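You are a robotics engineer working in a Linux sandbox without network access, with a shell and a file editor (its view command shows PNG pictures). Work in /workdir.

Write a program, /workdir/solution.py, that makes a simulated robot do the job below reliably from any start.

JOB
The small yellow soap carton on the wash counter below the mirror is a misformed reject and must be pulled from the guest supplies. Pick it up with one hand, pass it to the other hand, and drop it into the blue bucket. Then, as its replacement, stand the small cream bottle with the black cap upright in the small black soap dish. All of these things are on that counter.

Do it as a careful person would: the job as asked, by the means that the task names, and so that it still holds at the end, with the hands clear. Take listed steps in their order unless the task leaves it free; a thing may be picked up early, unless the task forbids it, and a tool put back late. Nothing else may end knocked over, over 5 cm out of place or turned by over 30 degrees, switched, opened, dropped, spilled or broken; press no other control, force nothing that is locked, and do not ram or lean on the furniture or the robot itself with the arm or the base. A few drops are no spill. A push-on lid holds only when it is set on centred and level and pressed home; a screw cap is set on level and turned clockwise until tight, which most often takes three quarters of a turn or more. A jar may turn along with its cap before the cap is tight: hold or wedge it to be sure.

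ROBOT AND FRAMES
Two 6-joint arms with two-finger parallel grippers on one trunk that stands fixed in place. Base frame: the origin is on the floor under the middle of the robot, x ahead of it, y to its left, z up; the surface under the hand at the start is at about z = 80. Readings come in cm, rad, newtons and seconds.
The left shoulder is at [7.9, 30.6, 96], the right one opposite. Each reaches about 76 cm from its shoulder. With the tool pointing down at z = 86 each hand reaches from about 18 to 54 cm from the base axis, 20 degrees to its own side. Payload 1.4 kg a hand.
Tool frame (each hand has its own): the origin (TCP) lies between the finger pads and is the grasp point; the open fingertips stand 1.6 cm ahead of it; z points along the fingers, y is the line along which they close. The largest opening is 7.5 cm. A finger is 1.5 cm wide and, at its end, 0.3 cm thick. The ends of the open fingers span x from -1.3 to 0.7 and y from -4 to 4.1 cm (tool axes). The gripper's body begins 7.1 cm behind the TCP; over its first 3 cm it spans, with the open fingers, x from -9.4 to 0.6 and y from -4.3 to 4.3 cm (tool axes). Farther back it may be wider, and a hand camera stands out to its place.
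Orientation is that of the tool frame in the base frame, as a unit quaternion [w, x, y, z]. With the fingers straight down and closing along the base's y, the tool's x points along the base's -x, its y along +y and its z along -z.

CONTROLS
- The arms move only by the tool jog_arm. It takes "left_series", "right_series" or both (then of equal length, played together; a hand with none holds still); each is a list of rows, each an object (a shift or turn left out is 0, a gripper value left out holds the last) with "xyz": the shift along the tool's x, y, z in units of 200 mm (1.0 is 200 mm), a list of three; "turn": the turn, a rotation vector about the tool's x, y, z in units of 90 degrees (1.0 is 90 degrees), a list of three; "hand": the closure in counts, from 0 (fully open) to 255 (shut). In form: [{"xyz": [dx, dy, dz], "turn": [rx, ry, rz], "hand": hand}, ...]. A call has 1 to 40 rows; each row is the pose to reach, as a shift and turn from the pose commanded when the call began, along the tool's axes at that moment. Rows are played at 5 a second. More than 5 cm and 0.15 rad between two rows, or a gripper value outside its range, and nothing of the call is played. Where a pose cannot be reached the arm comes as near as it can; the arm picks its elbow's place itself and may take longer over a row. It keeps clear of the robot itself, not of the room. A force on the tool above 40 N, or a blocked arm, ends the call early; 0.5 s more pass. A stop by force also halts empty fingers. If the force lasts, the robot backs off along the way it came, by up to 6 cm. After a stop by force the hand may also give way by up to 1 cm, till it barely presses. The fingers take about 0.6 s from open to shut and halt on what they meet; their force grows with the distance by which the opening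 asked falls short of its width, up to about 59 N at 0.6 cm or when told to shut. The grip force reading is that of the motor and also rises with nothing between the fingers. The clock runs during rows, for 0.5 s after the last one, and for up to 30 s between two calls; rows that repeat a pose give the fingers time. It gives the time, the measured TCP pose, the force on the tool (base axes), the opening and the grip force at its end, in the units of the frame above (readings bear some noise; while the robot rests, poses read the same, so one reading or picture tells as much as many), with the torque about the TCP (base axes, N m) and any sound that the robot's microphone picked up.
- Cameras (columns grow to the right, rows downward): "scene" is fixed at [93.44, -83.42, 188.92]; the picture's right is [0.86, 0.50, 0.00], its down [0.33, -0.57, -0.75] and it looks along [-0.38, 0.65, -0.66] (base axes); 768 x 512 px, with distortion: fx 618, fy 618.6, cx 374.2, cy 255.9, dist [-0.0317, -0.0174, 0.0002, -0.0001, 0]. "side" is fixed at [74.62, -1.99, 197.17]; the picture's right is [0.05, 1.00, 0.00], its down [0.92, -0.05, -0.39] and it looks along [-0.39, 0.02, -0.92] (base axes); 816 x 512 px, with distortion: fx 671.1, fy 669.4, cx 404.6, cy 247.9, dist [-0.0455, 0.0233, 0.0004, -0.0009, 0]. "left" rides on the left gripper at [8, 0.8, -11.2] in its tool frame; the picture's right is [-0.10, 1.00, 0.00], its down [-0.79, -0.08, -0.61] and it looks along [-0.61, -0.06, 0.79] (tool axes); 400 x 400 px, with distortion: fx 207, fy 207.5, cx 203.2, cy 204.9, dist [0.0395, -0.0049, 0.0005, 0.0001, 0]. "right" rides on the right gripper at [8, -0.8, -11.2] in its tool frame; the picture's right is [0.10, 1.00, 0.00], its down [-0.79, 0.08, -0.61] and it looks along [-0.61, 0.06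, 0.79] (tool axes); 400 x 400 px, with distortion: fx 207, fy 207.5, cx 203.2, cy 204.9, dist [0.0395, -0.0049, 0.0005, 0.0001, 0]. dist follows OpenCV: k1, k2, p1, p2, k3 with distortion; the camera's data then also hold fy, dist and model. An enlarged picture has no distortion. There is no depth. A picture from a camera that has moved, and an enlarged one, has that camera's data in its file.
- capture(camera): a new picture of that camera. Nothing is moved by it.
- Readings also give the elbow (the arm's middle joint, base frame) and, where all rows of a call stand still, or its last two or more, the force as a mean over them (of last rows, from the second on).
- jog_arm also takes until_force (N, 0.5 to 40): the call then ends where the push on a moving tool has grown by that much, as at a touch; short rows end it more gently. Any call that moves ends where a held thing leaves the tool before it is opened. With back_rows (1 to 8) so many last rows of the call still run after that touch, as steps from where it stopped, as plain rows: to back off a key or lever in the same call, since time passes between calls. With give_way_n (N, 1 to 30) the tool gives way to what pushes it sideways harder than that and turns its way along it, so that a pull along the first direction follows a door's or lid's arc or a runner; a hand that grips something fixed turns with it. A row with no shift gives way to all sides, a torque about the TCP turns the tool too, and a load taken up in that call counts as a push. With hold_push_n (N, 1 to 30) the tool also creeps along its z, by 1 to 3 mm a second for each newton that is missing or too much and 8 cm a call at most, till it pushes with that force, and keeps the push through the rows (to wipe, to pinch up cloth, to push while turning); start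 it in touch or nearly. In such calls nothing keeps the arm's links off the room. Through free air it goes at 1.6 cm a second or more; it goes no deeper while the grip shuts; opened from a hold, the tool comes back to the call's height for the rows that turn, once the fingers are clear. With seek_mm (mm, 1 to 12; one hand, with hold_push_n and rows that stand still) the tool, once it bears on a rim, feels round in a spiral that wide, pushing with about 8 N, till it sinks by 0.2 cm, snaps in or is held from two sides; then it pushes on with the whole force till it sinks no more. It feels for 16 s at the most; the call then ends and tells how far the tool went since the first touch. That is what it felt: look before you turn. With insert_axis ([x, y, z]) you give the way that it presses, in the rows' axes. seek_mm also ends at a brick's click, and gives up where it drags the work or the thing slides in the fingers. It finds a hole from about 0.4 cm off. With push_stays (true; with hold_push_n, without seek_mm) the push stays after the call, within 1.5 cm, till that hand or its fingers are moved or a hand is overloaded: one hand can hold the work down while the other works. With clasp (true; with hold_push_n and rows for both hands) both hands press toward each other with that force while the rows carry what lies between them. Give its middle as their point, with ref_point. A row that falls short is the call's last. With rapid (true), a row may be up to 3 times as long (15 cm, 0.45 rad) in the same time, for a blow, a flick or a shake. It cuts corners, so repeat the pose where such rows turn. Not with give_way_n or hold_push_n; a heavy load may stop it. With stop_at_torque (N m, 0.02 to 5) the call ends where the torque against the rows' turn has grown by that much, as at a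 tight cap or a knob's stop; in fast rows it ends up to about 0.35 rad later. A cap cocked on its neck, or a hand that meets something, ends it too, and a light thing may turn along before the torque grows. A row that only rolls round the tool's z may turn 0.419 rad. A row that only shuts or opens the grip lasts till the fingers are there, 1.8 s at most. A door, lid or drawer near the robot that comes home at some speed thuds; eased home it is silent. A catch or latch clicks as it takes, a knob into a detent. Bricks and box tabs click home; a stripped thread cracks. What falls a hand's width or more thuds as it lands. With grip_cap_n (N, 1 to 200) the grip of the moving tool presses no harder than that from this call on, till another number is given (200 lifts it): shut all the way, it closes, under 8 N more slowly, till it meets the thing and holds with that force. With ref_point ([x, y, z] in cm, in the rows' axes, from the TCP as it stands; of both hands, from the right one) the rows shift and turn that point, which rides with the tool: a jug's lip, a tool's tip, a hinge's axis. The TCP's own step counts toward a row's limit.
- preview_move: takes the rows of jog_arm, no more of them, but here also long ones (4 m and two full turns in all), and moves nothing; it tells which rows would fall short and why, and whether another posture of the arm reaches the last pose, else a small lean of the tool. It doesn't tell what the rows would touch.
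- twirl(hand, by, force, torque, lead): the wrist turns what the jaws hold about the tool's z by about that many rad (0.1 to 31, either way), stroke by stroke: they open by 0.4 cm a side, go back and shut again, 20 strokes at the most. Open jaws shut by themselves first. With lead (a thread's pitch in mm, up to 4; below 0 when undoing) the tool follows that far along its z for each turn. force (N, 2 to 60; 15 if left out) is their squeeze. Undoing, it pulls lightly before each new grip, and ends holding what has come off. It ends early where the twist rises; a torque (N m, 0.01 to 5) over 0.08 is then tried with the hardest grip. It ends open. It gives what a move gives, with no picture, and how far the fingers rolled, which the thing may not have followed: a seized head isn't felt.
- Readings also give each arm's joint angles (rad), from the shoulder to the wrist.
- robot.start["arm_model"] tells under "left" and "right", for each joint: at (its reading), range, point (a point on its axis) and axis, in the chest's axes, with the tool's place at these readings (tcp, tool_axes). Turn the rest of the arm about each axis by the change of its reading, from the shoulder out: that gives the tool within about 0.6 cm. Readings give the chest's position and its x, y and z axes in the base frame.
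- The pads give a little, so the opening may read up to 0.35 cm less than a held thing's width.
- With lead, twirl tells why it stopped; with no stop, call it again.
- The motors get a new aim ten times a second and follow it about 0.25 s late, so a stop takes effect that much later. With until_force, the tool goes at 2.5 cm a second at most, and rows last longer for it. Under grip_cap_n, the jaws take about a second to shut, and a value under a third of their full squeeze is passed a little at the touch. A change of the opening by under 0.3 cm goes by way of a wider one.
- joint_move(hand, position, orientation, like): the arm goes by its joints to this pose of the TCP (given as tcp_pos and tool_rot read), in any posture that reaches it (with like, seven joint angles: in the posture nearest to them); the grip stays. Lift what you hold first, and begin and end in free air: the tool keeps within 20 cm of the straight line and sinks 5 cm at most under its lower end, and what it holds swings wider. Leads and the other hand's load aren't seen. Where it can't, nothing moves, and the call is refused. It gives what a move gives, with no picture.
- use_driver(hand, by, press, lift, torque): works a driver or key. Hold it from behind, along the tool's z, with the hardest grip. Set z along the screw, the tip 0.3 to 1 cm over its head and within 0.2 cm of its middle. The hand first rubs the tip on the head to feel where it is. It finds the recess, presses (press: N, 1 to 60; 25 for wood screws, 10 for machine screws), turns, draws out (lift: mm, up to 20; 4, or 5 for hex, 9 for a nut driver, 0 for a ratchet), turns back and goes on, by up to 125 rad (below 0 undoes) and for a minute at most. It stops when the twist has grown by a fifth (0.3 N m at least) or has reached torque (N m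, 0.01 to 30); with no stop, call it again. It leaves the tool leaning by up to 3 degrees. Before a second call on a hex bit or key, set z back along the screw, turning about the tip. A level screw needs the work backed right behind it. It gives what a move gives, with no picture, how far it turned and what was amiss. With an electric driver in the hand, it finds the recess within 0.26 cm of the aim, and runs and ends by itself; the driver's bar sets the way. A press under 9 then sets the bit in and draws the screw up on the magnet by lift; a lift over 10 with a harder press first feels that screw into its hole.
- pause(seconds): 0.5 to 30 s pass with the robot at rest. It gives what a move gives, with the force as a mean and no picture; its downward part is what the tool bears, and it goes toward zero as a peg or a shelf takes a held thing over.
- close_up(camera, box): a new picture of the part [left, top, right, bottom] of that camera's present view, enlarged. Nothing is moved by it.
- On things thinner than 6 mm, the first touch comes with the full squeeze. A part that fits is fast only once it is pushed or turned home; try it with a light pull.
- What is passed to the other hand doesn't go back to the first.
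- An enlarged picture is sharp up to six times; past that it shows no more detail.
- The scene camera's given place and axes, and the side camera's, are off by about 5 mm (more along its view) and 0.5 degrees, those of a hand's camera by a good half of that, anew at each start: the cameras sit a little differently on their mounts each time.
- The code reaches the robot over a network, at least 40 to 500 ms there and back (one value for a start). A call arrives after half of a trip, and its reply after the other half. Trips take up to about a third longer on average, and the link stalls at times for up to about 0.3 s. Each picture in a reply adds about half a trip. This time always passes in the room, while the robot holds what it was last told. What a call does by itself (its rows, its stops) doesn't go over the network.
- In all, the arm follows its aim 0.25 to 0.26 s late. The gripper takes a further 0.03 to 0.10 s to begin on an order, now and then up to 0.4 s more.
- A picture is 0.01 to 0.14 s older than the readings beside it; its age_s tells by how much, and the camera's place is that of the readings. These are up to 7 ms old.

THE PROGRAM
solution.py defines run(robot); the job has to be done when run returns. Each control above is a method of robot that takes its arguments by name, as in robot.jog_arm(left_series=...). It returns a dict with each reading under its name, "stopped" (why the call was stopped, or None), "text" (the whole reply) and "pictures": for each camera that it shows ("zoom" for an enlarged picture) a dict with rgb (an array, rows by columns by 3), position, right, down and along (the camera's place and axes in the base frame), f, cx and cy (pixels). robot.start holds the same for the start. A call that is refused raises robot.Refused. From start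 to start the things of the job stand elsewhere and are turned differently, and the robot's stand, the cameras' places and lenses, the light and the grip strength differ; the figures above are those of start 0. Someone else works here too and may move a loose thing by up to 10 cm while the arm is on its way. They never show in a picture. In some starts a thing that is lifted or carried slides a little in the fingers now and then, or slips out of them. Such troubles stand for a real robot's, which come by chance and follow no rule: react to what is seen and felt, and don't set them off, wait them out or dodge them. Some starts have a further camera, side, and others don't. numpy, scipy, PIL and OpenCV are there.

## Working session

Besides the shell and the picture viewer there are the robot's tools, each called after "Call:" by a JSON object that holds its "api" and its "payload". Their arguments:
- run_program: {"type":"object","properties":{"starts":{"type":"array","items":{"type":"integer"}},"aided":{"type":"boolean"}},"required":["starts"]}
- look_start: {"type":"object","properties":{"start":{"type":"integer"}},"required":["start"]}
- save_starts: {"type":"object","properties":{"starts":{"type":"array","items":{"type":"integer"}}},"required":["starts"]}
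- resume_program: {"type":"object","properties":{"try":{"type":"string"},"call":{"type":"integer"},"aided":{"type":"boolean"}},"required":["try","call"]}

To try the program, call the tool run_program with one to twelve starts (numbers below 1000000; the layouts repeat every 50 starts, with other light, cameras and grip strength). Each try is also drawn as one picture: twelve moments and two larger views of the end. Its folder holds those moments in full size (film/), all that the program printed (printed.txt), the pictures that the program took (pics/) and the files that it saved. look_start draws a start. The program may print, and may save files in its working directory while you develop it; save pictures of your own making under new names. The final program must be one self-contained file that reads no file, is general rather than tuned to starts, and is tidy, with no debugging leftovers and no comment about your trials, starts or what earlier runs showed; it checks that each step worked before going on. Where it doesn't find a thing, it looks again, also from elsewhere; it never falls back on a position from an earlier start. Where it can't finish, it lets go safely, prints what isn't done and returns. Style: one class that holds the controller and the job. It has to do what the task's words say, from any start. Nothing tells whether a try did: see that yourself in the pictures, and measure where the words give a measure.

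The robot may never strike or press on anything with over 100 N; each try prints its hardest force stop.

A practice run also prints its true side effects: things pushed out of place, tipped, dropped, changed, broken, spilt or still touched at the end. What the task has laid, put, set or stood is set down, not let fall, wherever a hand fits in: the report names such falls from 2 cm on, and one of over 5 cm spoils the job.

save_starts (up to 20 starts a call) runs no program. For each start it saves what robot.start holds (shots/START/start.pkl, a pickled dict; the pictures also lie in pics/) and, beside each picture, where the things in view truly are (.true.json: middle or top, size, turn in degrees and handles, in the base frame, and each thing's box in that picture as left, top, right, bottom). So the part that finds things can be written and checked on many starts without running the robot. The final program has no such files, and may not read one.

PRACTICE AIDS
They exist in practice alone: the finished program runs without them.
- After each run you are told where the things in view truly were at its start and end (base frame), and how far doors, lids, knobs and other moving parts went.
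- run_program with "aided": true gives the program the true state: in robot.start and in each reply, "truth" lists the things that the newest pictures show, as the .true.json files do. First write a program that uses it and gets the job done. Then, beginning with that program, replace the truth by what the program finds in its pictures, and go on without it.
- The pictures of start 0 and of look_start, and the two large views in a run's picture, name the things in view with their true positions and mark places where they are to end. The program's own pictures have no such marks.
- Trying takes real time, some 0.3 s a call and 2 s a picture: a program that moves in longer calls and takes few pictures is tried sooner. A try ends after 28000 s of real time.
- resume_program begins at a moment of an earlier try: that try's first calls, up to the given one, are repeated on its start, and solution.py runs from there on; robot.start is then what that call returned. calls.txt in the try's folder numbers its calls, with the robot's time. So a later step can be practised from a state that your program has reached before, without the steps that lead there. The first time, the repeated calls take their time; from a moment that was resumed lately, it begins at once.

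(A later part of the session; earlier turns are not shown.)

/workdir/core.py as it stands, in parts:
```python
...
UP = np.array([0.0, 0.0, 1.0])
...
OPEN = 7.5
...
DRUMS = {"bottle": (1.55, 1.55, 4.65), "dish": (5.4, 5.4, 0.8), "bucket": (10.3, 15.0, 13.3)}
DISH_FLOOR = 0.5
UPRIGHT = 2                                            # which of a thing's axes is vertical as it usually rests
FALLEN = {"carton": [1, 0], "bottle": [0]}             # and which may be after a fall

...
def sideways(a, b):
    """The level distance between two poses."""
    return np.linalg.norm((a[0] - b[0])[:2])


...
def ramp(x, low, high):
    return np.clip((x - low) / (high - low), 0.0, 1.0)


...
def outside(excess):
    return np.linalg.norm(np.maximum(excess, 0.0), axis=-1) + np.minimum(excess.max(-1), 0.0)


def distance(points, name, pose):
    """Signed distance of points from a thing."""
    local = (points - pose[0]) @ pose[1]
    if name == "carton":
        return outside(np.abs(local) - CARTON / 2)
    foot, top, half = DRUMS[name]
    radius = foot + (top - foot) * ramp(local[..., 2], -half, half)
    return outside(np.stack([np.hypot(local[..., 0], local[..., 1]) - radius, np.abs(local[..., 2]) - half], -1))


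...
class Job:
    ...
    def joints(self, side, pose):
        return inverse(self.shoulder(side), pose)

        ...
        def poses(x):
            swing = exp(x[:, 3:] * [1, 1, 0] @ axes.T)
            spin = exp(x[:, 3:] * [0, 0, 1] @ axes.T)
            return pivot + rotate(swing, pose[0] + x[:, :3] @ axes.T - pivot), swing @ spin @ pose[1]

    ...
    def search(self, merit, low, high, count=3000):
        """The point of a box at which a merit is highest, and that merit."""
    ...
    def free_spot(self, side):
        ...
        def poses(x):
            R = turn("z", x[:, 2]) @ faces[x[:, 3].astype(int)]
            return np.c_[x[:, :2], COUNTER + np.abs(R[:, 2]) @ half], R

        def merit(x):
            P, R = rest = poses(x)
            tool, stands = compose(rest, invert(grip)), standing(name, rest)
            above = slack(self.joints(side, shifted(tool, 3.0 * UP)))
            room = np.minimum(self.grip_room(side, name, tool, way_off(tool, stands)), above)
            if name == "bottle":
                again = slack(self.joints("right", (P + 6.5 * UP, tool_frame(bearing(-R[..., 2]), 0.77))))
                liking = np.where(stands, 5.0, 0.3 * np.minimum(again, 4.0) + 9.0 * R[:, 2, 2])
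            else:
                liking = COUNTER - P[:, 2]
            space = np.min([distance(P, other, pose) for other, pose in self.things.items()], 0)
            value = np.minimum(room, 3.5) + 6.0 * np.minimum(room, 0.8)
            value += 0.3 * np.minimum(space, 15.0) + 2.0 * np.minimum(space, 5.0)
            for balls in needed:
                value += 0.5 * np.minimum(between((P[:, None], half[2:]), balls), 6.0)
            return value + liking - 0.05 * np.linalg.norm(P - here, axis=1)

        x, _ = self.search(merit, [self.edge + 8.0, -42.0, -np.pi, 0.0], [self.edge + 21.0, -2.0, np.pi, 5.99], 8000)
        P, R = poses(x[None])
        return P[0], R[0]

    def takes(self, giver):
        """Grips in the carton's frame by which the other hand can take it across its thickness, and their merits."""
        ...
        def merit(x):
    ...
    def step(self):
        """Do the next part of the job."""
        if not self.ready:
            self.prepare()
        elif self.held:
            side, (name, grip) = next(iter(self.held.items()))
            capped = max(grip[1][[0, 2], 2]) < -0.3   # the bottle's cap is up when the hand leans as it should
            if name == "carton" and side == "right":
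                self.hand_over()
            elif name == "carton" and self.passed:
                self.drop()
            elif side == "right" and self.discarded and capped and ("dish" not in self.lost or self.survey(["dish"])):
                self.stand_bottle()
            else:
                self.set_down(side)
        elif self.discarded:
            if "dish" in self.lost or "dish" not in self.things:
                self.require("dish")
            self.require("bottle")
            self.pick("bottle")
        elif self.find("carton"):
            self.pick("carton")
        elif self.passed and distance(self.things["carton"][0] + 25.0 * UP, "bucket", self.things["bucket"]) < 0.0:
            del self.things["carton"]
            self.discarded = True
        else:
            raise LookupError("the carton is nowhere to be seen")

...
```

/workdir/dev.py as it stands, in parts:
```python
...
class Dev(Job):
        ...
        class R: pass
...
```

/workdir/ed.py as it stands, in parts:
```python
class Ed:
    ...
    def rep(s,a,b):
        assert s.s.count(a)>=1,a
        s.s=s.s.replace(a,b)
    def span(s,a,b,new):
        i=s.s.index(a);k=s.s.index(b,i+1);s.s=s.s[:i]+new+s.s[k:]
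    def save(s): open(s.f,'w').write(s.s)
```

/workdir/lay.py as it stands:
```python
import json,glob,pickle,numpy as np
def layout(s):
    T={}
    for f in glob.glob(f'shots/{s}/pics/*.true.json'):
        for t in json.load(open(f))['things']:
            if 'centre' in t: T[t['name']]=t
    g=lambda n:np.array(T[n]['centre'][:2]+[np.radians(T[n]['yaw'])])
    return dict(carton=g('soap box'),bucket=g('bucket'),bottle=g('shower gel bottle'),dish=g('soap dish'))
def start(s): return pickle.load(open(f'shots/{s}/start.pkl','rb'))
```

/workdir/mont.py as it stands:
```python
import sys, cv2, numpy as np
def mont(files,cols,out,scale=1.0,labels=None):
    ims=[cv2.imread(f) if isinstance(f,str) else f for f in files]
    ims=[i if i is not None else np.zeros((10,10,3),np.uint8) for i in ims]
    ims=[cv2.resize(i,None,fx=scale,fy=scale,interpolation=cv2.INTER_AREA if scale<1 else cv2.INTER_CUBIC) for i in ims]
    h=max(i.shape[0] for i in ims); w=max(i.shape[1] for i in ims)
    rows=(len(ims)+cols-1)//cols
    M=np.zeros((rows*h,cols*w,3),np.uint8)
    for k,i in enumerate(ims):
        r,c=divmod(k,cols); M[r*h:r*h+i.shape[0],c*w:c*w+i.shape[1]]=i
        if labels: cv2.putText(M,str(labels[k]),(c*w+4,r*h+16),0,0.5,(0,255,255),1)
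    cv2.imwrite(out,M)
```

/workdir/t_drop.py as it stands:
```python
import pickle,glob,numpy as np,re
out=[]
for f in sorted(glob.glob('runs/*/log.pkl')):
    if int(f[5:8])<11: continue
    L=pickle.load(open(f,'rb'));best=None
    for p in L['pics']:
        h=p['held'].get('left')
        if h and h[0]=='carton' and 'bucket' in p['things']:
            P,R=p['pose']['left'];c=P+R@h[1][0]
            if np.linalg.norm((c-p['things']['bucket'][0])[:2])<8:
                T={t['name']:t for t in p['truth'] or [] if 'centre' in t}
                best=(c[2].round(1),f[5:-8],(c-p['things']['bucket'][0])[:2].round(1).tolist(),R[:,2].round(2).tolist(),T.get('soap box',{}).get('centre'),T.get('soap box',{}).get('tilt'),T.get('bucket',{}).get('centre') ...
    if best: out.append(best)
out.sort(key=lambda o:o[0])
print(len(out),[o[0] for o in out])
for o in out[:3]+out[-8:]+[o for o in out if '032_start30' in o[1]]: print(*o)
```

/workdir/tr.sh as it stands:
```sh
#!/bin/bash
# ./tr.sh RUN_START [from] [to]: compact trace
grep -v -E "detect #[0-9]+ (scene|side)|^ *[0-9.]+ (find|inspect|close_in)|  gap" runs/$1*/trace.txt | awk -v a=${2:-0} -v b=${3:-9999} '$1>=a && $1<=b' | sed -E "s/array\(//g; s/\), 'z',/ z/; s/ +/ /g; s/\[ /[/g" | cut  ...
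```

```bash
cd /workdir && cat t_35.py; cat rep.py; cat show.py; cat mock2.py
```

```text
from rep import *
L=load('032_start35');j,p=job_at(L,15);grip=j.held['right'][1];j.astray={h:np.zeros(3) for h in HANDS}
print(grip[0],np.degrees(log(grip[1])))
ims=[]
for k in (28,31,41):
    pic=from_json('031_start35',k);tool=j.pose['right']=tool_of(pic,'right');v=j.view('right',pic,'carton')
    axes=tool[1]@turn('y',np.arctan2(grip[1][0,2],grip[1][2,2]))
    for near in (False,True):
        v['near']=near;out=[];res=[]
        for sw in np.radians(np.arange(-90,61,15)):
            S=exp(axes[:,1]*sw);P=compose(tool,grip);P=tool[0]+S@(P[0]-tool[0]),S@P[1]
            spread=np.array([1.2,.15,1.2,.03,.05,.03])
            sc,seen,_=j.fit(v,'carton',P,spread,1.25*spread,S@axes,tool[0]);out.append('%.2f'%sc);res.append((sc,np.degrees(sw),seen))
        b=max(res,key=lambda r:r[0]);print(k,near,*out,'best',b[1].round(),(b[2][0]-tool[0])@tool[1])
    ims+=[draw(pic['rgb'],v,'carton',r[2],160,2.5) for r in (res[6],b)]
mont(ims,6,'v/m1.png')
from show import *
import json
def from_json(run,k):
    d=json.load(open(f'runs/{run}/pics/{k:03d}_zoom.json'));d['rgb']=cv2.imread(f'runs/{run}/pics/{k:03d}_zoom.png')[:,:,::-1].copy();return d
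def tool_of(pic,side):
    st=start(0);j=Job(Fake(st));c=st['pictures'][side];A=lambda c:(np.array(c['position']),np.array([c['right'],c['down'],c['along']]).T)
    m=compose(invert(j.pose[side]),A(c));p,R=compose(A(pic),invert(m));u,_,v=np.linalg.svd(R);return p,u@v
from off import *
import glob
def load(run):
    f=glob.glob(f'runs/{run}*/log.pkl')[0] if not run.startswith('runs') else run+'/log.pkl'
    L=pickle.load(open(f,'rb'))
    for p in L['pics']: p['pic']['rgb']=cv2.imdecode(p['pic']['rgb'],1)
    return L
def show(L,idx,cols=4,size=380,out='v/m1.png',crop=None):
    ims=[];lab=[]
    for i in idx:
        p=L['pics'][i];rgb=p['pic']['rgb'];sc=size/rgb.shape[1]*(400/crop if crop else 1)
        im=cv2.resize(bright(rgb),None,fx=sc,fy=sc,interpolation=cv2.INTER_CUBIC);t=f'#{i} {p["cam"]} t{p["t"]:.0f}'
        best={}
        for f in L['fits']:
            if f['index']==i and f['score']>best.get(f['name'],dict(score=-9))['score']: best[f['name']]=f
        for f in best.values(): draw(rgb,f['lens'],f['name'],f['pose'],None,sc,im);t+=f' {f["name"][:3]}{f["score"]:.2f}'
        if crop: x=int((200-crop/2)*sc);im=im[0:size,x:x+size]
        ims.append(im);lab.append(t)
    mont(ims,cols,out,1,lab)
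def job_at(L,i,s=3):
    p=L['pics'][i];j=Job(Fake(start(s)))
    for k in ('pose','gap','held','things','mount','tone'): setattr(j,k,dict(p[k]))
    j.astray=dict(p.get('astray',j.astray))
    return j,p
def planes_im(v,k):
    P=v['planes'];return np.dstack([(P[...,DEPTH]<900)*140,P[...,k]*255,P[...,k]*255]).astype(np.uint8)
if __name__=='__main__':
    L=load(sys.argv[1]);idx=[]
    for a in sys.argv[2].split(','):
        idx+=list(range(int(a.split('-')[0]),int(a.split('-')[-1])+1))
    if 'hand' in sys.argv: idx=[i for i in idx if i<len(L['pics']) and L['pics'][i]['cam'] in SIGN]
    show(L,idx,5 if len(idx)>8 else min(4,len(idx)),300 if len(idx)>8 else 380,crop=280 if 'crop' in sys.argv else None)
"""Kinematic mock with a true world apart from what the program believes."""
from off import *
import io,contextlib,json,glob
from multiprocessing import Pool
RAD=dict(carton=3.6,bottle=1.6,dish=5.4,bucket=11.5)
def real(s):
    tr=json.load(open(glob.glob(f'shots/{s}/pics/*scene.true.json')[0]));tr=tr if isinstance(tr,list) else tr['things']
    T={n:true_pose(tr,n) for n in NAMES}
    for n in ('bucket','dish','bottle'): T[n]=T[n][0],np.eye(3)
    edge=[t for t in tr if t['name']=='towel ring']
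    return T,(edge[0]['centre'][0]+4 if edge else 40)
def synth(rng):
    while 1:
        e=rng.choice([35,40,45]);o=np.array([e,rng.choice([-5,0,5])])
        box=dict(carton=((3.7,-21),(24,.5)),bottle=((8.5,-15),(28,2.5)),dish=((5.6,-35.5),(24.3,-13)),bucket=((11,16),(20.6,23.6)))
        P={n:o+rng.uniform(*b) for n,b in box.items()}
        sep={('carton','bottle'):7.4,('carton','dish'):12,('bottle','dish'):10.6,('carton','bucket'):20.5,('bottle','bucket'):18.5,('dish','bucket'):32}
        if any(np.linalg.norm(P[a]-P[b])<d for (a,b),d in sep.items()): continue
        if any(np.linalg.norm(P[n]-[6,-30])>70 for n in ('carton','bottle','dish')): continue
        T={n:(np.r_[p,rests(n,2)[0]],np.eye(3)) for n,p in P.items()};T['carton']=T['carton'][0],turn('z',rng.uniform(0,6.3))
        return T,float(e)
def moved(T,edge,name,rng,lo=5,hi=10):
    for _ in range(500):
        a=rng.uniform(0,6.283);p=T[name][0]+rng.uniform(lo,hi)*np.array([np.cos(a),np.sin(a),0])
        if edge+RAD[name]+1<p[0]<edge+27-RAD[name]+1.5 and all(np.linalg.norm((p-q[0])[:2])>RAD[name]+RAD[n]+1.5 for n,q in T.items() if n!=name):
            return p,turn('z',rng.normal()*.1*(name=='carton'))@T[name][1]
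    return T[name]
ST=start(0)
class Mock(Job):
    def setup(s,T,edge,rng,err=1):
        s.T=dict(T);s.E=edge;s.r=rng;s.edge=edge+rng.normal()*.7;s.log=[];s.on={};s.mover=None;s.clear={};s.hit=[];s.slip=None;s.n=0
        side=rng.random()<.5;s.fixed=['scene']
        s.ef=np.r_[rng.normal(size=2)*(.6 if side else 1.2),0]*err
        s.ea=dict(right=np.array([rng.uniform(-.6,1.4),rng.uniform(-1.3,2.3),rng.uniform(-2,2.2)])*err,left=np.array([rng.uniform(-1,1.4),rng.uniform(-2,2),rng.uniform(-2.6,3.7)])*err)
        s.J={h:rng.normal(size=(3,6))*np.r_[[.012]*3,[.35]*3]*err for h in HANDS}
        for h in HANDS: s.pose[h]=np.array(PARK[h][0]),tool_frame(*PARK[h][1:])
        s.ready=True;s.S={h:exp(np.r_[rng.normal(size=2)*.035,0]*err) for h in HANDS}
    def err(s,h,pose=None):
        p,R=pose or s.pose[h]
        x=np.concatenate([p-[55,-12,88],R[...,2]-[.6,.2,-.7]],-1)
        return s.ea[h]+x@s.J[h].T-s.astray[h]     # believed minus true
    def true_tool(s,h): return s.pose[h][0]-s.err(h),s.S[h].T@s.pose[h][1]
    def swung(s,h,o): return o if h not in HANDS else (s.pose[h][0]+s.S[h]@(o[0]-s.pose[h][0]),s.S[h]@o[1])
    def true_of(s,n):
        for h,(m,g) in s.on.items():
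            if m==n: return compose(s.true_tool(h),g)
        return s.T.get(n)
    def follow(s,side,path,pace):
        s.n+=1
        Q=path(eased(30));(P,R),_=forward(s.shoulder(side),Q)
        hand=hand_balls(s.gap[side]);nh=len(hand)
        if side in s.on: hand=np.r_[hand,thing_balls(*s.on[side])]
        m,r=s.arm(side,Q,hand);k=len(hand);m[:,:k]=P[:,None]+(m[:,:k]-P[:,None])@s.S[side];m=m-s.err(side,(P,R))[:,None]
        o=OTHER[side];mo,ro=s.arm(o,s.joints(o,s.pose[o]),hand_balls(s.gap[o]));mo=mo-s.err(o)
        import sys
        names=[];f=sys._getframe(1)
        while f: names.append(f.f_code.co_name);f=f.f_back
        ctx='/'.join([n for n in names if n in('hover','pick','close_in','hand_over','drop','stand_bottle','set_down','release','find','withdraw','travel','park')][::-1])
        own=np.r_[0:nh,len(hand):len(r)]
        for n,pose in s.T.items():
            k=own if (n=='dish' and 'stand' in ctx or 'withdraw' in ctx) else slice(None)
            g=float((distance(m[:,k],n,pose)-r[k]).min())
            if not(('close_in' in ctx or 'withdraw' in ctx or ctx=='pick') and n==s.target): s.note(n,g,ctx)
        s.note('counter',float((m[:,own,2]-r[own]).min()-80)+(1.0 if 'close_in' in ctx or 'withdraw' in ctx or 'release' in ctx else 0),ctx)
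        if not('hand_over/close_in' in ctx or 'withdraw' in ctx): s.note('arm',float(between((m,r),(mo,ro)).min()),ctx)
        s.note('slack',float(slack(Q).min())+1,ctx)
        s.pose[side]=P[-1],R[-1]
        if s.mover and s.mover in s.T and np.linalg.norm(s.true_tool(side)[0]-s.T[s.mover][0])<s.trigger and (s.mover!='dish' or s.discarded) and (s.mover!='bottle' or s.discarded):
            s.T[s.mover]=moved(s.T,s.E,s.mover,s.r);s.log.append('mv');s.mover=None
    target=None
    def note(s,n,g,ctx):
        s.clear[n]=min(s.clear.get(n,9),g)
        if g<0: s.hit.append(f'{n}:{ctx}:{g:.1f}')
    def jog(s,side,rows,**k):
        h=rows[-1].get('hand')
        if h is None: return
        if h<255:
            s.gap[side]=OPEN*(1-h/255)
            if side in s.on:
                n=s.on[side][0];p,R=s.true_of(n);del s.on[side]
                if s.on: return
                if n=='carton' and sideways((p,R),s.T['bucket'])<10: s.heard='thud';s.log.append('in');return
                up=vertical((p,R));z=rests(n,up if n=='carton' or up==2 else 0)[0]
                if n=='bottle' and sideways((p,R),s.T['dish'])<3.5: z+=.5
                s.fall=p[2]-z;s.note('fall',2-s.fall,n)
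                v=R[:,up]*np.sign(R[2,up]);ax=np.cross(v,UP)
                s.T[n]=np.r_[p[:2],z],exp(ax)@R
        else:
            n,w,g=s._w;tool=s.true_tool(side);p,R=compose(invert(tool),s.true_of(n))
            if np.linalg.norm((p-g[0])*[1,.6,1])>1.2: s.gap[side]=0.;s.log.append('miss');return
            s.gap[side]=w;s.on[side]=n,None;s.T.pop(n,None);s._p=p*[1,0,1];s._R=R
    def grasp(s,side,name,pose,width):
        s._w=name,width,compose(invert(s.pose[side]),pose);r=super().grasp(side,name,pose,width);s.on[side]=name,(s._p,s.held[side][1][1] if name=='carton' else s._R);s.log.append(side[0].upper()+name[0]+('' if r else '~'));return r
    def picture(s,c): return dict(camera=c)
    def view(s,c,*a): return dict(camera=c)
    def obs(s,c,n):
        t=s.true_of(n)
        if t is None: return None
        if c not in HANDS: return shifted(t,s.ef+np.r_[s.r.normal(size=2)*.3,0])
        p,R=s.true_tool(c);d=(t[0]-p)@R-[8,0,-11.2];x,y,z=d[1],d@[-.79,0,-.61],d@[-.61,0,.79]
        if max(abs(x),abs(y))>.9*z: return None
        return shifted(t,s.err(c)+s.r.normal(size=3)*.006*z)
    def detect(s,view,name,reach):
        o=s.obs(view['camera'],name) if name in s.T else None;last=s.things.get(name)
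        if o is not None and (name in s.lost or not last or np.abs(o[0]-last[0])[:2].max()<reach+.8 and vertical(o)==vertical(last)): return [(.7,s.swung(view['camera'],o),o)]
        return [(.1,last,last)] if last else []
    def track(s,side,pic,name,pose,scale=1.):
        o=s.obs(side,name)
        if o is not None: o=s.swung(side,o)
        if o is None or apart(o,pose)[0]>1.8: return .1,pose
        return .7,(nearest_twin(o,pose) if name=='carton' else (o[0],pose[1]) if name=='dish' or standing(name,o) else o)
    def offered(s,side,pic):
        o=s.obs(side,'carton')
        if o is None or apart(o,s.carried('right'))[0]>7: raise RuntimeError('offered not seen')
        return s.swung(side,o)
    def inspect(s,side): s.held[side]=s.on[side][0],(s.on[side][1][0],s.held[side][1][1])
    def hover(s,w):
        r=super().hover(w);s.target=r[1];return r
    def release(s,side,*a): s.target=s.held[side][0];super().release(side,*a)
    def set_down(s,side):
        n=s.held[side][0];super().set_down(side);s.log.append('up' if standing(n,s.things[n]) else 'lay')
def one(a,verbose=False):
    mode,s,k=a;rng=np.random.default_rng([s,k]);t=time.time()
    T,edge=real(s) if s<30 else synth(rng)
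    j=Mock(Fake(ST));j.setup(T,edge,rng,0 if 'exact' in mode else 1)
    if 'moved' in mode: j.mover=('carton','carton','bottle','dish')[(k+s)%4];j.trigger=rng.uniform(8,25)
    j.survey(['bucket'])
    if 'lying' in mode:
        del j.T['carton'];j.passed=j.discarded=True;u=rng.uniform(0,.8);j.survey()
        j.T['bottle']=(1-u)*T['bottle'][0]+u*T['dish'][0],np.eye(3);j.things['bottle']=j.T['bottle'];j.lost.add('bottle')
        p=moved(j.T,edge+3,'bottle',rng,4,9)[0];j.T['bottle']=np.r_[p[:2],81.55],turn('z',rng.uniform(0,6.3))@turn('y',np.pi/2)
        if distance(thing_balls('bottle',j.T['bottle'])[:,:3],'dish',T['dish']).min()<1.7: return None
    info={n:p[0][:2].round().tolist() for n,p in j.T.items()};info['yaw']=round(np.degrees(bearing(T['carton'][1][:,0])));info['edge']=edge
    out=io.StringIO()
    if verbose: return j
    with contextlib.redirect_stdout(out):
        try: j.run()
        except Exception:
            import traceback;print('CRASH    '+traceback.format_exc()[-300:])
    ok=j.placed and 'in' in j.log and 'bottle' in j.T and sideways(j.T['bottle'],j.T['dish'])<1.9
    return dict(s=s,k=k,ok=ok,log=j.log,said=out.getvalue().splitlines(),info=info,clear=j.clear,hit=j.hit,t=time.time()-t,n=j.n)
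def report(R):
    from collections import Counter
    print('ok',sum(r['ok'] for r in R),'of',len(R),'time %.1f'%np.mean([r['t'] for r in R]),'moves %.0f'%np.mean([r['n'] for r in R]),'with hits',sum(bool(r['hit']) for r in R))
    print({n:np.percentile([r['clear'].get(n,9) for r in R],[0,5,25]).round(1).tolist() for n in ('carton','bottle','dish','bucket','counter','arm','slack','fall')})
    print(Counter(' '.join(r['log']) for r in R if r['ok']).most_common(10));print(Counter(x[9:] for r in R for x in set(r['said']) if 'Not done' not in x))
    print(Counter(x for r in R for x in set(h.rsplit(':',1)[0] for h in r['hit'])))
    for r in [r for r in R if not r['ok']][:12]: print('FAIL',r['s'],r['k'],r['info'],' '.join(r['log'][:10]),sorted(set(x[9:] for x in r['said'] if 'Not done' not in x)))
    for r in [r for r in R if r['hit']][:12]: print('HIT',r['s'],r['k'],' '.join(r['log'][:10]),r['hit'][:3])
if __name__=='__main__':
    mode=sys.argv[1];S=eval(sys.argv[2]);n=int(sys.argv[3])
    with Pool(2) as pool: R=[r for r in pool.map(one,[(mode,s,k) for s in S for k in range(n)],1) if r]
    pickle.dump(R,open(f'v/mock_{mode}.pkl','wb'));report(R)
```

```bash
cd /workdir && ls runs/032_start30 runs/031_start30 | head -60; python t_drop.py; ./tr.sh 032_start30 | grep -n -i -A25 "drop" | head -70
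```

```text
runs/031_start30:
calls.txt
film
film.png
pics
printed.txt
solution.py

runs/032_start30:
calls.txt
film
film.png
log.pkl
pics
printed.txt
solution.py
trace.txt
62 [np.float64(113.0), np.float64(113.1), np.float64(113.3), np.float64(113.4), np.float64(113.5), np.float64(113.6), np.float64(113.6), np.float64(113.7), np.float64(113.7), np.float64(113.7), np.float64(113.7), np.float64(113.7), np.float64(113.8), np.float64(113.8), np.float64(113.8), np.float64(113.9), np.float64(113.9), np.float64(113.9), np.float64(113.9), np.float64(113.9), np.float64(113.9), np.float64(113.9), np.float64(114.0), np.float64(114.0), np.float64(114.1), np.float64(114.2), np.float64(114.2), np.float64(114.3), np.float64(114.3), np.float64(114.4), np.float64(114.5), np.float64(114.5), np.float64(114.6), np.float64(114.6), np.float64(114.8), np.float64(114.9), np.float64(115.0), np.float64(115.0), np.float64(115.1), np.float64(115.2), np.float64(115.3), np.float64(115.3), np.float64(115.4), np.float64(115.4), np.float64(115.4), np.float64(115.4), np.float64(115.5), np.float64(115.6), np.float64(115.6), np.float64(115.6), np.float64(115.6), np.float64(115.7), np.float64(115.9), np.float64(115.9), np.float64(116.0), np.float64(116.4), np.float64(116.8), np.float64(117.4), np.float64(117.6), np.float64(118.8), np.float64(119.1), np.float64(120.0)]
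113.0 019_start69 [0.0, 0.2] [0.81, -0.1, -0.58] [59.6, 28.7, 112.1] 89 [59.8, 28.6, 93.2]
113.1 011_start1 [-0.2, 0.4] [0.76, -0.06, -0.65] [51.3, 18.4, 111.9] 89 [52.3, 17.4, 93.2]
113.3 012_start16 [0.2, -0.0] [0.66, -0.07, -0.75] [51.1, 26.7, 113.8] 87 [51.4, 26.2, 93.2]
116.0 022_start55 [-0.3, -0.2] [0.79, 0.18, -0.58] [52.5, 23.2, 116.4] 91 [54.5, 24.1, 93.2]
116.4 026_start28 [-0.3, -0.4] [0.82, -0.38, -0.43] [55.2, 12.3, 118.3] 91 [56.5, 13.2, 93.2]
116.8 030_start60 [0.0, 0.1] [0.86, -0.33, -0.39] [60.2, 11.1, 116.6] 90 [60.0, 12.9, 93.2]
117.4 030_start59 [-0.1, -0.1] [0.94, -0.18, -0.3] [62.2, 19.6, 116.6] 89 [64.0, 20.1, 93.2]
117.6 028_start27 [0.2, -0.5] [0.93, -0.26, -0.25] [61.1, 15.0, 118.6] 89 [61.3, 16.0, 93.2]
118.8 032_start30 [-0.7, 0.2] [0.98, -0.05, -0.19] [61.7, 20.2, 120.7] 91 [63.2, 20.8, 93.2]
119.1 029_start77 [-0.3, -0.2] [0.83, -0.53, -0.19] [61.0, 15.0, 118.9] 90 [61.3, 16.0, 93.2]
120.0 030_start73 [-0.8, -0.0] [0.89, -0.42, -0.17] [62.0, 15.9, 121.3] 90 [63.1, 15.9, 93.2]
118.8 032_start30 [-0.7, 0.2] [0.98, -0.05, -0.19] [61.7, 20.2, 120.7] 91 [63.2, 20.8, 93.2]
74: 94.8 drop
75- 94.8 travel right ([32., -32., 106.] z [0.41, 0.15, -0.9 ]))
76- 101.9 fit #22 left carton 0.93 [50.85 -10.87 88.22] err [-0.35 -0.47 -1.38] swing [0.4 -0.3 2.2]
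77- 101.9 grip [1.52 0. 0.87] [16. 118. -118.] true [0.73 -1.2 0.41] tilt 19
78- 101.9 travel left ([61.92, 20.48, 120.57] z [0.98, -0.06, -0.19]))
79- 119.5 open left
80- 120.9 reply None thud 7.5 7.45
81- 120.9 travel left ([24., 42., 106.] z [0.43, 0. , -0.9 ]))
82- 129.9 pick bottle
83- 129.9 travel left ([24., 42., 106.] z [0.43, 0. , -0.9 ]))
84- 129.9 open right 7.5
85- 129.9 travel right ([57.95, -7.4 , 86.65] z [0.34, 0.72, -0.61]))
86- 140.1 detect #33 right bottle 0.65 [61.79 0.76 84.54] err [0.09 0.16 0.04] swing [-0.8 -1.6 0. ]
87- 140.1 align 
88- 140.1 astray {'left': [-0.13, 0.75, 2.95]), 'right': [0.47, 1.78, 1.2 ])}
89- 144.9 move right at [59.59 -3.03 85.36] off [-0.28 0.42 0.1 ] 0.7 F [-6.9 -3.1 -0.2]
90- 146.8 move right at [60. -3.47 85.19] off [0.13 -0.02 -0.07] 0.4 F [-3. -1.2 0. ]
91- 146.8 fit #34 right bottle 0.70 [61.24 -0.41 84.66] err [-0.46 -1.01 0.16] swing [0.5 0.5 -0. ]
92- 149.4 move right at [59.6 -3.85 84.58] off [-0.05 0.01 -0.7 ] 0.5 F [3.5 2.3 -0.1]
93- 151.3 move right at [59.47 -4.01 85. ] off [-0.18 -0.15 -0.28] 0.8 F [0.9 0.2 -2.8]
94- 153.2 move right at [59.68 -3.71 85.71] off [0.03 0.15 0.43] 0.6 F [-1. -0.4 -1.9]
95- 153.2 fit #35 right bottle 0.72 [61.17 -0.32 84.76] err [-0.53 -0.92 0.26] swing [0.6 -0.4 0. ]
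96- 156.2 FORCE [1.7, 0.3, 2.5] [-13.7, -5.8, 0.1]
97- 156.2 move right at [61.32 -0.54 84.99] off [0.22 -0.04 0.74] 1.0 F [-13.7 -5.8 0.1]
98- 158.0 move right at [61.17 -0.44 84.35] off [0.07 0.06 0.1 ] 0.4 F [-3. -1.3 0.8]
99- 158.0 fit #36 right bottle 0.60 [61.01 0.12 84.6 ] err [-0.69 -0.48 0.1 ] swing [0.9 -0.2 0. ]
```

```bash
cd /workdir && cat runs/032_start30/printed.txt; ./tr.sh 032_start30 | cut -c1-150 | head -75; sed -n 1,200p runs/032_start30/calls.txt | cut -c1-110 | sed -n 55,85p
```

```text
END 218.2 passed True discarded True placed True pics 49 F 15
 0.0 travel right ([32., -32., 106.] z [0.41, 0.15, -0.9 ]))
 5.7 calibrate right 
 5.7 fit #2 right fingers 0.50 [31.85 -32.39 106.07] err swing [0. 0. 0.]
 5.7 mount [-0.17 0.18 0.01]
 5.7 travel left ([24., 42., 106.] z [0.43, 0. , -0.9 ]))
 14.8 calibrate left 
 14.8 fit #7 left fingers 0.47 [23.82 41.91 105.93] err swing [0. 0. 0.]
 14.8 mount [0.17 -0.08 -0.04]
 14.8 pick carton
 14.8 travel left ([24., 42., 106.] z [0.43, 0. , -0.9 ]))
 14.8 open right 7.5
 14.8 travel right ([66.9 , -13.91, 88.26] z [0.62, 0.33, -0.71]))
 24.6 detect #12 right carton 0.94 [68.59 -12. 82.15] err [-0.01 0.6 1.35] swing [0.6 -0.4 0. ]
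 24.6 align 
 24.6 astray {'left': [0.1 , 1.05, 1.3 ]), 'right': [0.1 , 1.05, 1.3 ])}
 28.6 move right at [66.83 -13.89 84.7 ] off [-0.12 -0. 0.01] 0.3 F [1.3 -0.8 1.1]
 28.6 fit #13 right carton 0.73 [68.57 -12.8 80.62] err [-0.03 -0.2 -0.18] swing [1.5 -0.8 0. ]
 31.2 move right at [67.01 -13.7 81.49] off [0.05 0. 0.02] 0.4 F [-5.2 -1.2 4.2]
 31.2 fit #14 right carton 0.60 [68.65 -12.99 80.47] err [0.05 -0.39 -0.33] swing [-0.6 -0.1 0. ]
 31.2 grasp right carton ([68.65, -12.99, 80.48] z [-0.02, -0.03, 1. ])) 4.2
 38.0 move right at [66.77 -13.76 86.53] off [-0.41 0.03 -0.94] 1.9 F [-2.1 -1.5 -2.6]
 38.0 fit #15 right carton 0.83 [68.14 -12.92 85.39] err [0.04 -0.22 -0.31] swing [-6.2 8.5 0.4]
 38.0 fit #15 right carton 0.60 [67.92 -13.09 85.62] err [-0.18 -0.39 -0.08] swing [-0.2 0.8 0. ]
 38.0 grip [0.06 0. 1.97] [-1. -124. -1.] true [-0.56 0.25 1.78] tilt 2
 38.0 hand_over
 38.0 travel left ([24., 42., 106.] z [0.43, 0. , -0.9 ]))
 43.5 travel right ([50.15, -12.58, 89.99] z [0.33, 0.82, -0.47]))
 53.0 fit #16 right carton 0.63 [51.06 -10.86 88.66] err [-0.24 -0.66 -1.04] swing [0.3 0.7 0.1]
 53.0 fit #16 right carton 0.63 [51.06 -10.85 88.65] err [-0.24 -0.65 -1.05] swing [-0.1 0.9 0.2]
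 53.0 grip [0.04 -0.11 2.1 ] [-1. -124. -0.] true [-1.18 0.18 2.22] tilt 18
 53.0 open left 4.6
 54.7 travel left ([44.5 , -2.9 , 90.74] z [0.71, -0.68, -0.2 ]))
 64.2 fit #17 left carton 0.70 [50.4 -11.58 90.57] err [-0.9 -1.28 0.87] swing [7.2 -4.9 -0. ]
 64.2 fit #17 left carton 0.40 [49.06 -13.46 89.41] err [-2.24 -3.16 -0.29] swing [-2.6 -2.9 -0. ]
 64.2 fit #17 left carton 0.46 [50.26 -11.64 90.58] err [-1.04 -1.34 0.88] swing [3.9 -1.6 0. ]
 64.2 fit #17 left carton 0.78 [50.44 -11.95 90.53] err [-0.86 -1.65 0.83] swing [7.4 -5.3 0. ]
 64.2 fit #17 left carton 0.74 [50.44 -11.89 90.27] err [-0.86 -1.59 0.57] swing [7.1 -5.3 -0. ]
 64.2 fit #17 left carton 0.72 [49.59 -11.36 90.91] err [-1.71 -1.06 1.21] swing [6.6 -6.8 0. ]
 64.2 fit #17 left carton 0.34 [48.17 -12.7 87.62] err [-3.13 -2.4 -2.08] swing [0. -0.3 -0. ]
 64.2 fit #17 left carton 0.29 [49.08 -13.21 87.37] err [-2.22 -2.91 -2.33] swing [1. -0. -0.]
 64.2 fit #17 left carton 0.24 [52.02 -7.03 87.95] err [0.72 3.27 -1.75] swing [-3.2 1.5 0. ]
 64.2 fit #17 left carton 0.73 [50.2 -12.18 90.51] err [-1.1 -1.88 0.81] swing [7.3 -4.9 0. ]
 64.2 fit #17 left carton 0.72 [50.63 -12.4 90.22] err [-0.67 -2.1 0.52] swing [7.4 -5. -0. ]
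 64.2 fit #17 left carton 0.26 [52.08 -10.49 94.47] err [0.78 -0.19 4.77] swing [-1.5 -0.7 0. ]
 64.2 fit #17 left carton 0.28 [48.51 -12.24 87.53] err [-2.79 -1.94 -2.17] swing [0.6 0.9 -0. ]
 64.2 fit #17 left carton 0.04 [50.26 -11.48 83.48] err [-1.04 -1.18 -6.22] swing [0.1 -0.4 0. ]
 64.2 fit #17 left carton 0.08 [50.66 -8.47 85.87] err [-0.64 1.83 -3.83] swing [0.1 -0.7 0. ]
 64.2 fit #17 left carton 0.81 [50.18 -11.8 90.39] err [-1.12 -1.5 0.69] swing [6.7 -5.1 0. ]
 64.2 fit #17 left carton 0.82 [50.31 -11.86 90.4 ] err [-0.99 -1.56 0.7 ] swing [6.8 -5.2 -0. ]
 64.2 fit #17 left carton 0.83 [50.41 -11.91 90.42] err [-0.89 -1.61 0.72] swing [7. -5. 0.]
 64.2 fit #17 left carton 0.82 [51.41 -12.43 90.35] err [0.11 -2.13 0.65] swing [7.6 -3.8 0. ]
 64.2 fit #17 left carton 0.61 [53.11 -12.91 90.31] err [1.81 -2.61 0.61] swing [8.3 -1. 0. ]
 64.2 fit #17 left carton 0.62 [54.59 -13.45 90.29] err [3.29 -3.15 0.59] swing [8.4 1.4 0. ]
 64.2 fit #17 left carton 0.83 [50.42 -11.92 90.41] err [-0.88 -1.62 0.71] swing [0.2 -0.5 -0. ]
 64.2 fit #17 left carton 0.83 [50.42 -11.92 90.41] err [-0.88 -1.62 0.71] swing [0.2 -0.5 0. ]
 64.2 align 
 64.2 astray {'left': [-0.51, 0.03, 3.05]), 'right': [0.1 , 1.05, 1.3 ])}
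 70.7 move left at [44.4 -3. 90.72] off [-0.12 -0.01 -0.23] 0.1 F [0.1 0.1 -2.9]
 72.6 move left at [44.51 -2.83 90.94] off [-0.01 0.16 -0.01] 0.2 F [-2. 0.6 -3.7]
 72.6 fit #18 left carton 0.80 [50.8 -10.66 88.74] err [-0.5 -0.36 -0.96] swing [0.3 -0.2 0. ]
 76.0 move left at [48.22 -6.73 90.43] off [-0.09 -0.1 0.5 ] 0.5 F [-3.9 2.4 1.2]
 77.8 move left at [48.5 -6.58 90.08] off [0.19 0.05 0.15] 0.6 F [-2.4 1.2 2.4]
 77.8 fit #19 left carton 0.77 [51.14 -10.78 88.45] err [-0.16 -0.48 -1.25] swing [-0.9 1.1 0. ]
 80.2 move left at [48.55 -6.8 89.26] off [-0.12 -0.05 -0.35] 0.4 F [-4. 2. 1.4]
 82.1 move left at [48.79 -6.82 89.41] off [0.12 -0.07 -0.2 ] 0.7 F [-0.4 -0.1 -2.6]
 82.1 fit #20 left carton 0.74 [51.19 -10.67 88.52] err [-0.11 -0.37 -1.18] swing [0.2 -0.1 0. ]
 84.7 move left at [51.21 -9.15 89.17] off [-0.2 0.07 0.22] 0.4 F [-0.8 1. 0.6]
 86.6 move left at [51.43 -9.24 88.98] off [0.02 -0.02 0.03] 0.4 F [-2.7 2.8 1.1]
 86.6 fit #21 left carton 0.77 [51.04 -10.84 88.3 ] err [-0.26 -0.44 -1.4 ] swing [0.2 0.3 -0. ]
 86.6 grasp left carton ([51.04, -10.84, 88.3 ] z [0.02, -0.29, 0.96])) 1.7
 90.1 open right
 91.9 open right 7.5
 94.8 move right at [48.25 -17.45 92.64] off [0.1 0. 0.03] 0.3 F [1.9 0. -1. ]
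 94.8 drop
 94.8 travel right ([32., -32., 106.] z [0.41, 0.15, -0.9 ]))
55 129.9 s jog_arm
56 130.0 s close_up
57 130.3 s close_up
58 131.5 s close_up
59 131.8 s close_up
60 140.1 s jog_arm
61 140.3 s close_up
62 140.6 s close_up
63 141.5 s close_up
64 144.9 s jog_arm
65 146.8 s jog_arm
66 147.0 s close_up
67 149.4 s jog_arm
68 151.3 s jog_arm
69 153.2 s jog_arm
70 153.4 s close_up
71 156.2 s jog_arm
72 158.0 s jog_arm
73 158.2 s close_up
74 160.8 s jog_arm
75 162.7 s jog_arm
76 164.5 s jog_arm
77 164.7 s close_up
78 167.2 s jog_arm
79 169.1 s jog_arm
80 171.0 s jog_arm
81 171.2 s close_up
82 175.6 s jog_arm
83 177.9 s jog_arm
84 178.1 s close_up
85 185.7 s jog_arm
```

View /workdir/runs/032_start30/film.png

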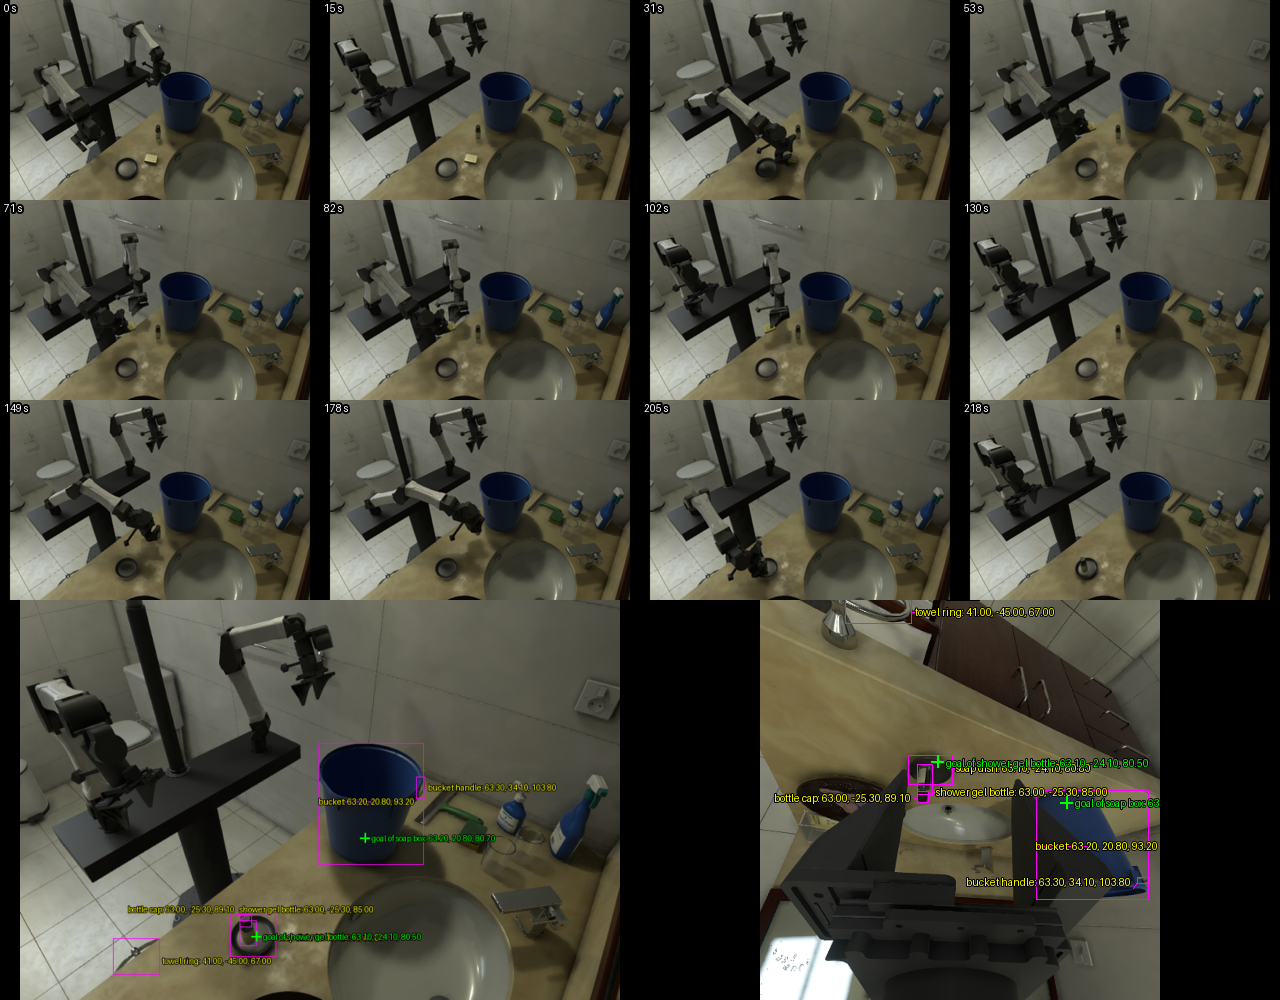

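```bash
cd /workdir && cat ed.py && cat > /tmp/e.py <<'EOF'
from ed import *
e=Ed('core.py')
e.rep('''    radius = foot + (top - foot) * ramp(local[..., 2], -half, half)
    return outside(np.stack([np.hypot(local[..., 0], local[..., 1]) - radius, np.abs(local[..., 2]) - half], -1))
''','''    radial = np.hypot(local[..., 0], local[..., 1]) - foot - (top - foot) * ramp(local[..., 2], -half, half)
    if name == "bucket":
        radial = np.maximum(radial, -radial - BUCKET_WALL)
    return outside(np.stack([radial, np.abs(local[..., 2]) - half], -1))
''')
e.rep('''DISH_FLOOR = 0.5
''','''DISH_FLOOR = 0.5
BUCKET_WALL = 2.6                                      # with an allowance on either side
''')
e.rep('''distance(self.things["carton"][0] + 25.0 * UP, "bucket", self.things["bucket"]) < 0.0:''','''sideways(self.things["carton"], self.things["bucket"]) < 13.0:''')
e.span('''        def merit(x):
            tool = poses(x)
            value = np.minimum(self.room(side, self.joints(side, tool), OPEN), 5.5)''','''        P, R = poses(x[None])
        return P[0], R[0]

    # ---- moving''','''        def merit(x):
            tool = poses(x)
            room = self.room(side, self.joints(side, tool), OPEN)
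            value = np.minimum(room, 4.5) + 2.0 * np.minimum(room, 3.5) - 3.0 * np.abs(tool[1][:, 2, 1])
            return value - 0.35 * x[:, 2] - 0.04 * np.square(x[:, :2]).sum(1)

        x, _ = self.search(merit, [-4.0, -4.0, 8.0, -1.2, 0.2, -0.5], [4.0, 4.0, 26.0, 0.6, 1.4, 0.5])
''')
e.save()
EOF
PYTHONPATH=. python /tmp/e.py; sed -n '/def over_bucket/,/---- moving/p' core.py; cat off.py
```

```text
class Ed:
    def __init__(s,f='core.py'): s.f=f; s.s=open(f).read()
    def rep(s,a,b):
        assert s.s.count(a)>=1,a
        s.s=s.s.replace(a,b)
    def span(s,a,b,new):
        i=s.s.index(a);k=s.s.index(b,i+1);s.s=s.s[:i]+new+s.s[k:]
    def save(s): open(s.f,'w').write(s.s)
    def over_bucket(self, side):
        """A pose in which a hand holds its thing low over the middle of the bucket."""
        def poses(x):
            R = tool_frame(x[:, 3], x[:, 4], x[:, 5])
            return self.things["bucket"][0] + x[:, :3] - R @ self.held[side][1][0], R

        def merit(x):
            tool = poses(x)
            room = self.room(side, self.joints(side, tool), OPEN)
            value = np.minimum(room, 4.5) + 2.0 * np.minimum(room, 3.5) - 3.0 * np.abs(tool[1][:, 2, 1])
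            return value - 0.35 * x[:, 2] - 0.04 * np.square(x[:, :2]).sum(1)

        x, _ = self.search(merit, [-4.0, -4.0, 8.0, -1.2, 0.2, -0.5], [4.0, 4.0, 26.0, 0.6, 1.4, 0.5])
        P, R = poses(x[None])
        return P[0], R[0]

    # ---- moving ----
import importlib, core, pickle, time, sys
from core import *
SIGN=HANDS
from lay import layout, start
from mont import mont
np.set_printoptions(precision=2,suppress=True,linewidth=200)
def bright(rgb,g=0.7): return (255*(rgb[:,:,::-1]/255.)**g).astype(np.uint8).copy()
class Fake:
    def __init__(s,st): s.start=st
def undist(p):
    K=np.array([[p['f'],0,p['cx']],[0,p['fy'],p['cy']],[0,0,1]]);K2=K.copy();K2[1,1]=p['f']
    q=dict(p);q['rgb']=cv2.undistort(p['rgb'],K,p['dist'],None,K2);return q
def draw(rgb,v,n,pose,size=None,scale=2.0,im=None):
    if im is None: im=cv2.resize(bright(rgb),None,fx=scale,fy=scale,interpolation=cv2.INTER_CUBIC)
    for part in parts(v,n,pose[1]):
        at,_=outline(project(v,pose[0][None,None]+part[0]@pose[1].T),28,64)
        for u in (at[0,:,:2]+0.5)*scale-0.5: cv2.circle(im,(int(round(u[0])),int(round(u[1]))),1,(0,0,255),-1)
    if size is None: return im
    h=int(size*scale/2); c=np.clip(((project(v,pose[0])[:2]+0.5)*scale).astype(int),0,im.shape[1::-1])
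    im=cv2.copyMakeBorder(im,h,h,h,h,0)
    return im[c[1]:c[1]+2*h,c[0]:c[0]+2*h]
NAMES={'carton':'soap box','bottle':'shower gel bottle','dish':'soap dish','bucket':'bucket'}
def true_pose(truth,n):
    for t in truth or []:
        if t['name']==NAMES[n] and 'centre' in t: return np.array(t['centre'])+[0,0,0.15*(n=='bottle')+0.05*(n=='carton')],turn('z',np.radians(t['yaw']))
```

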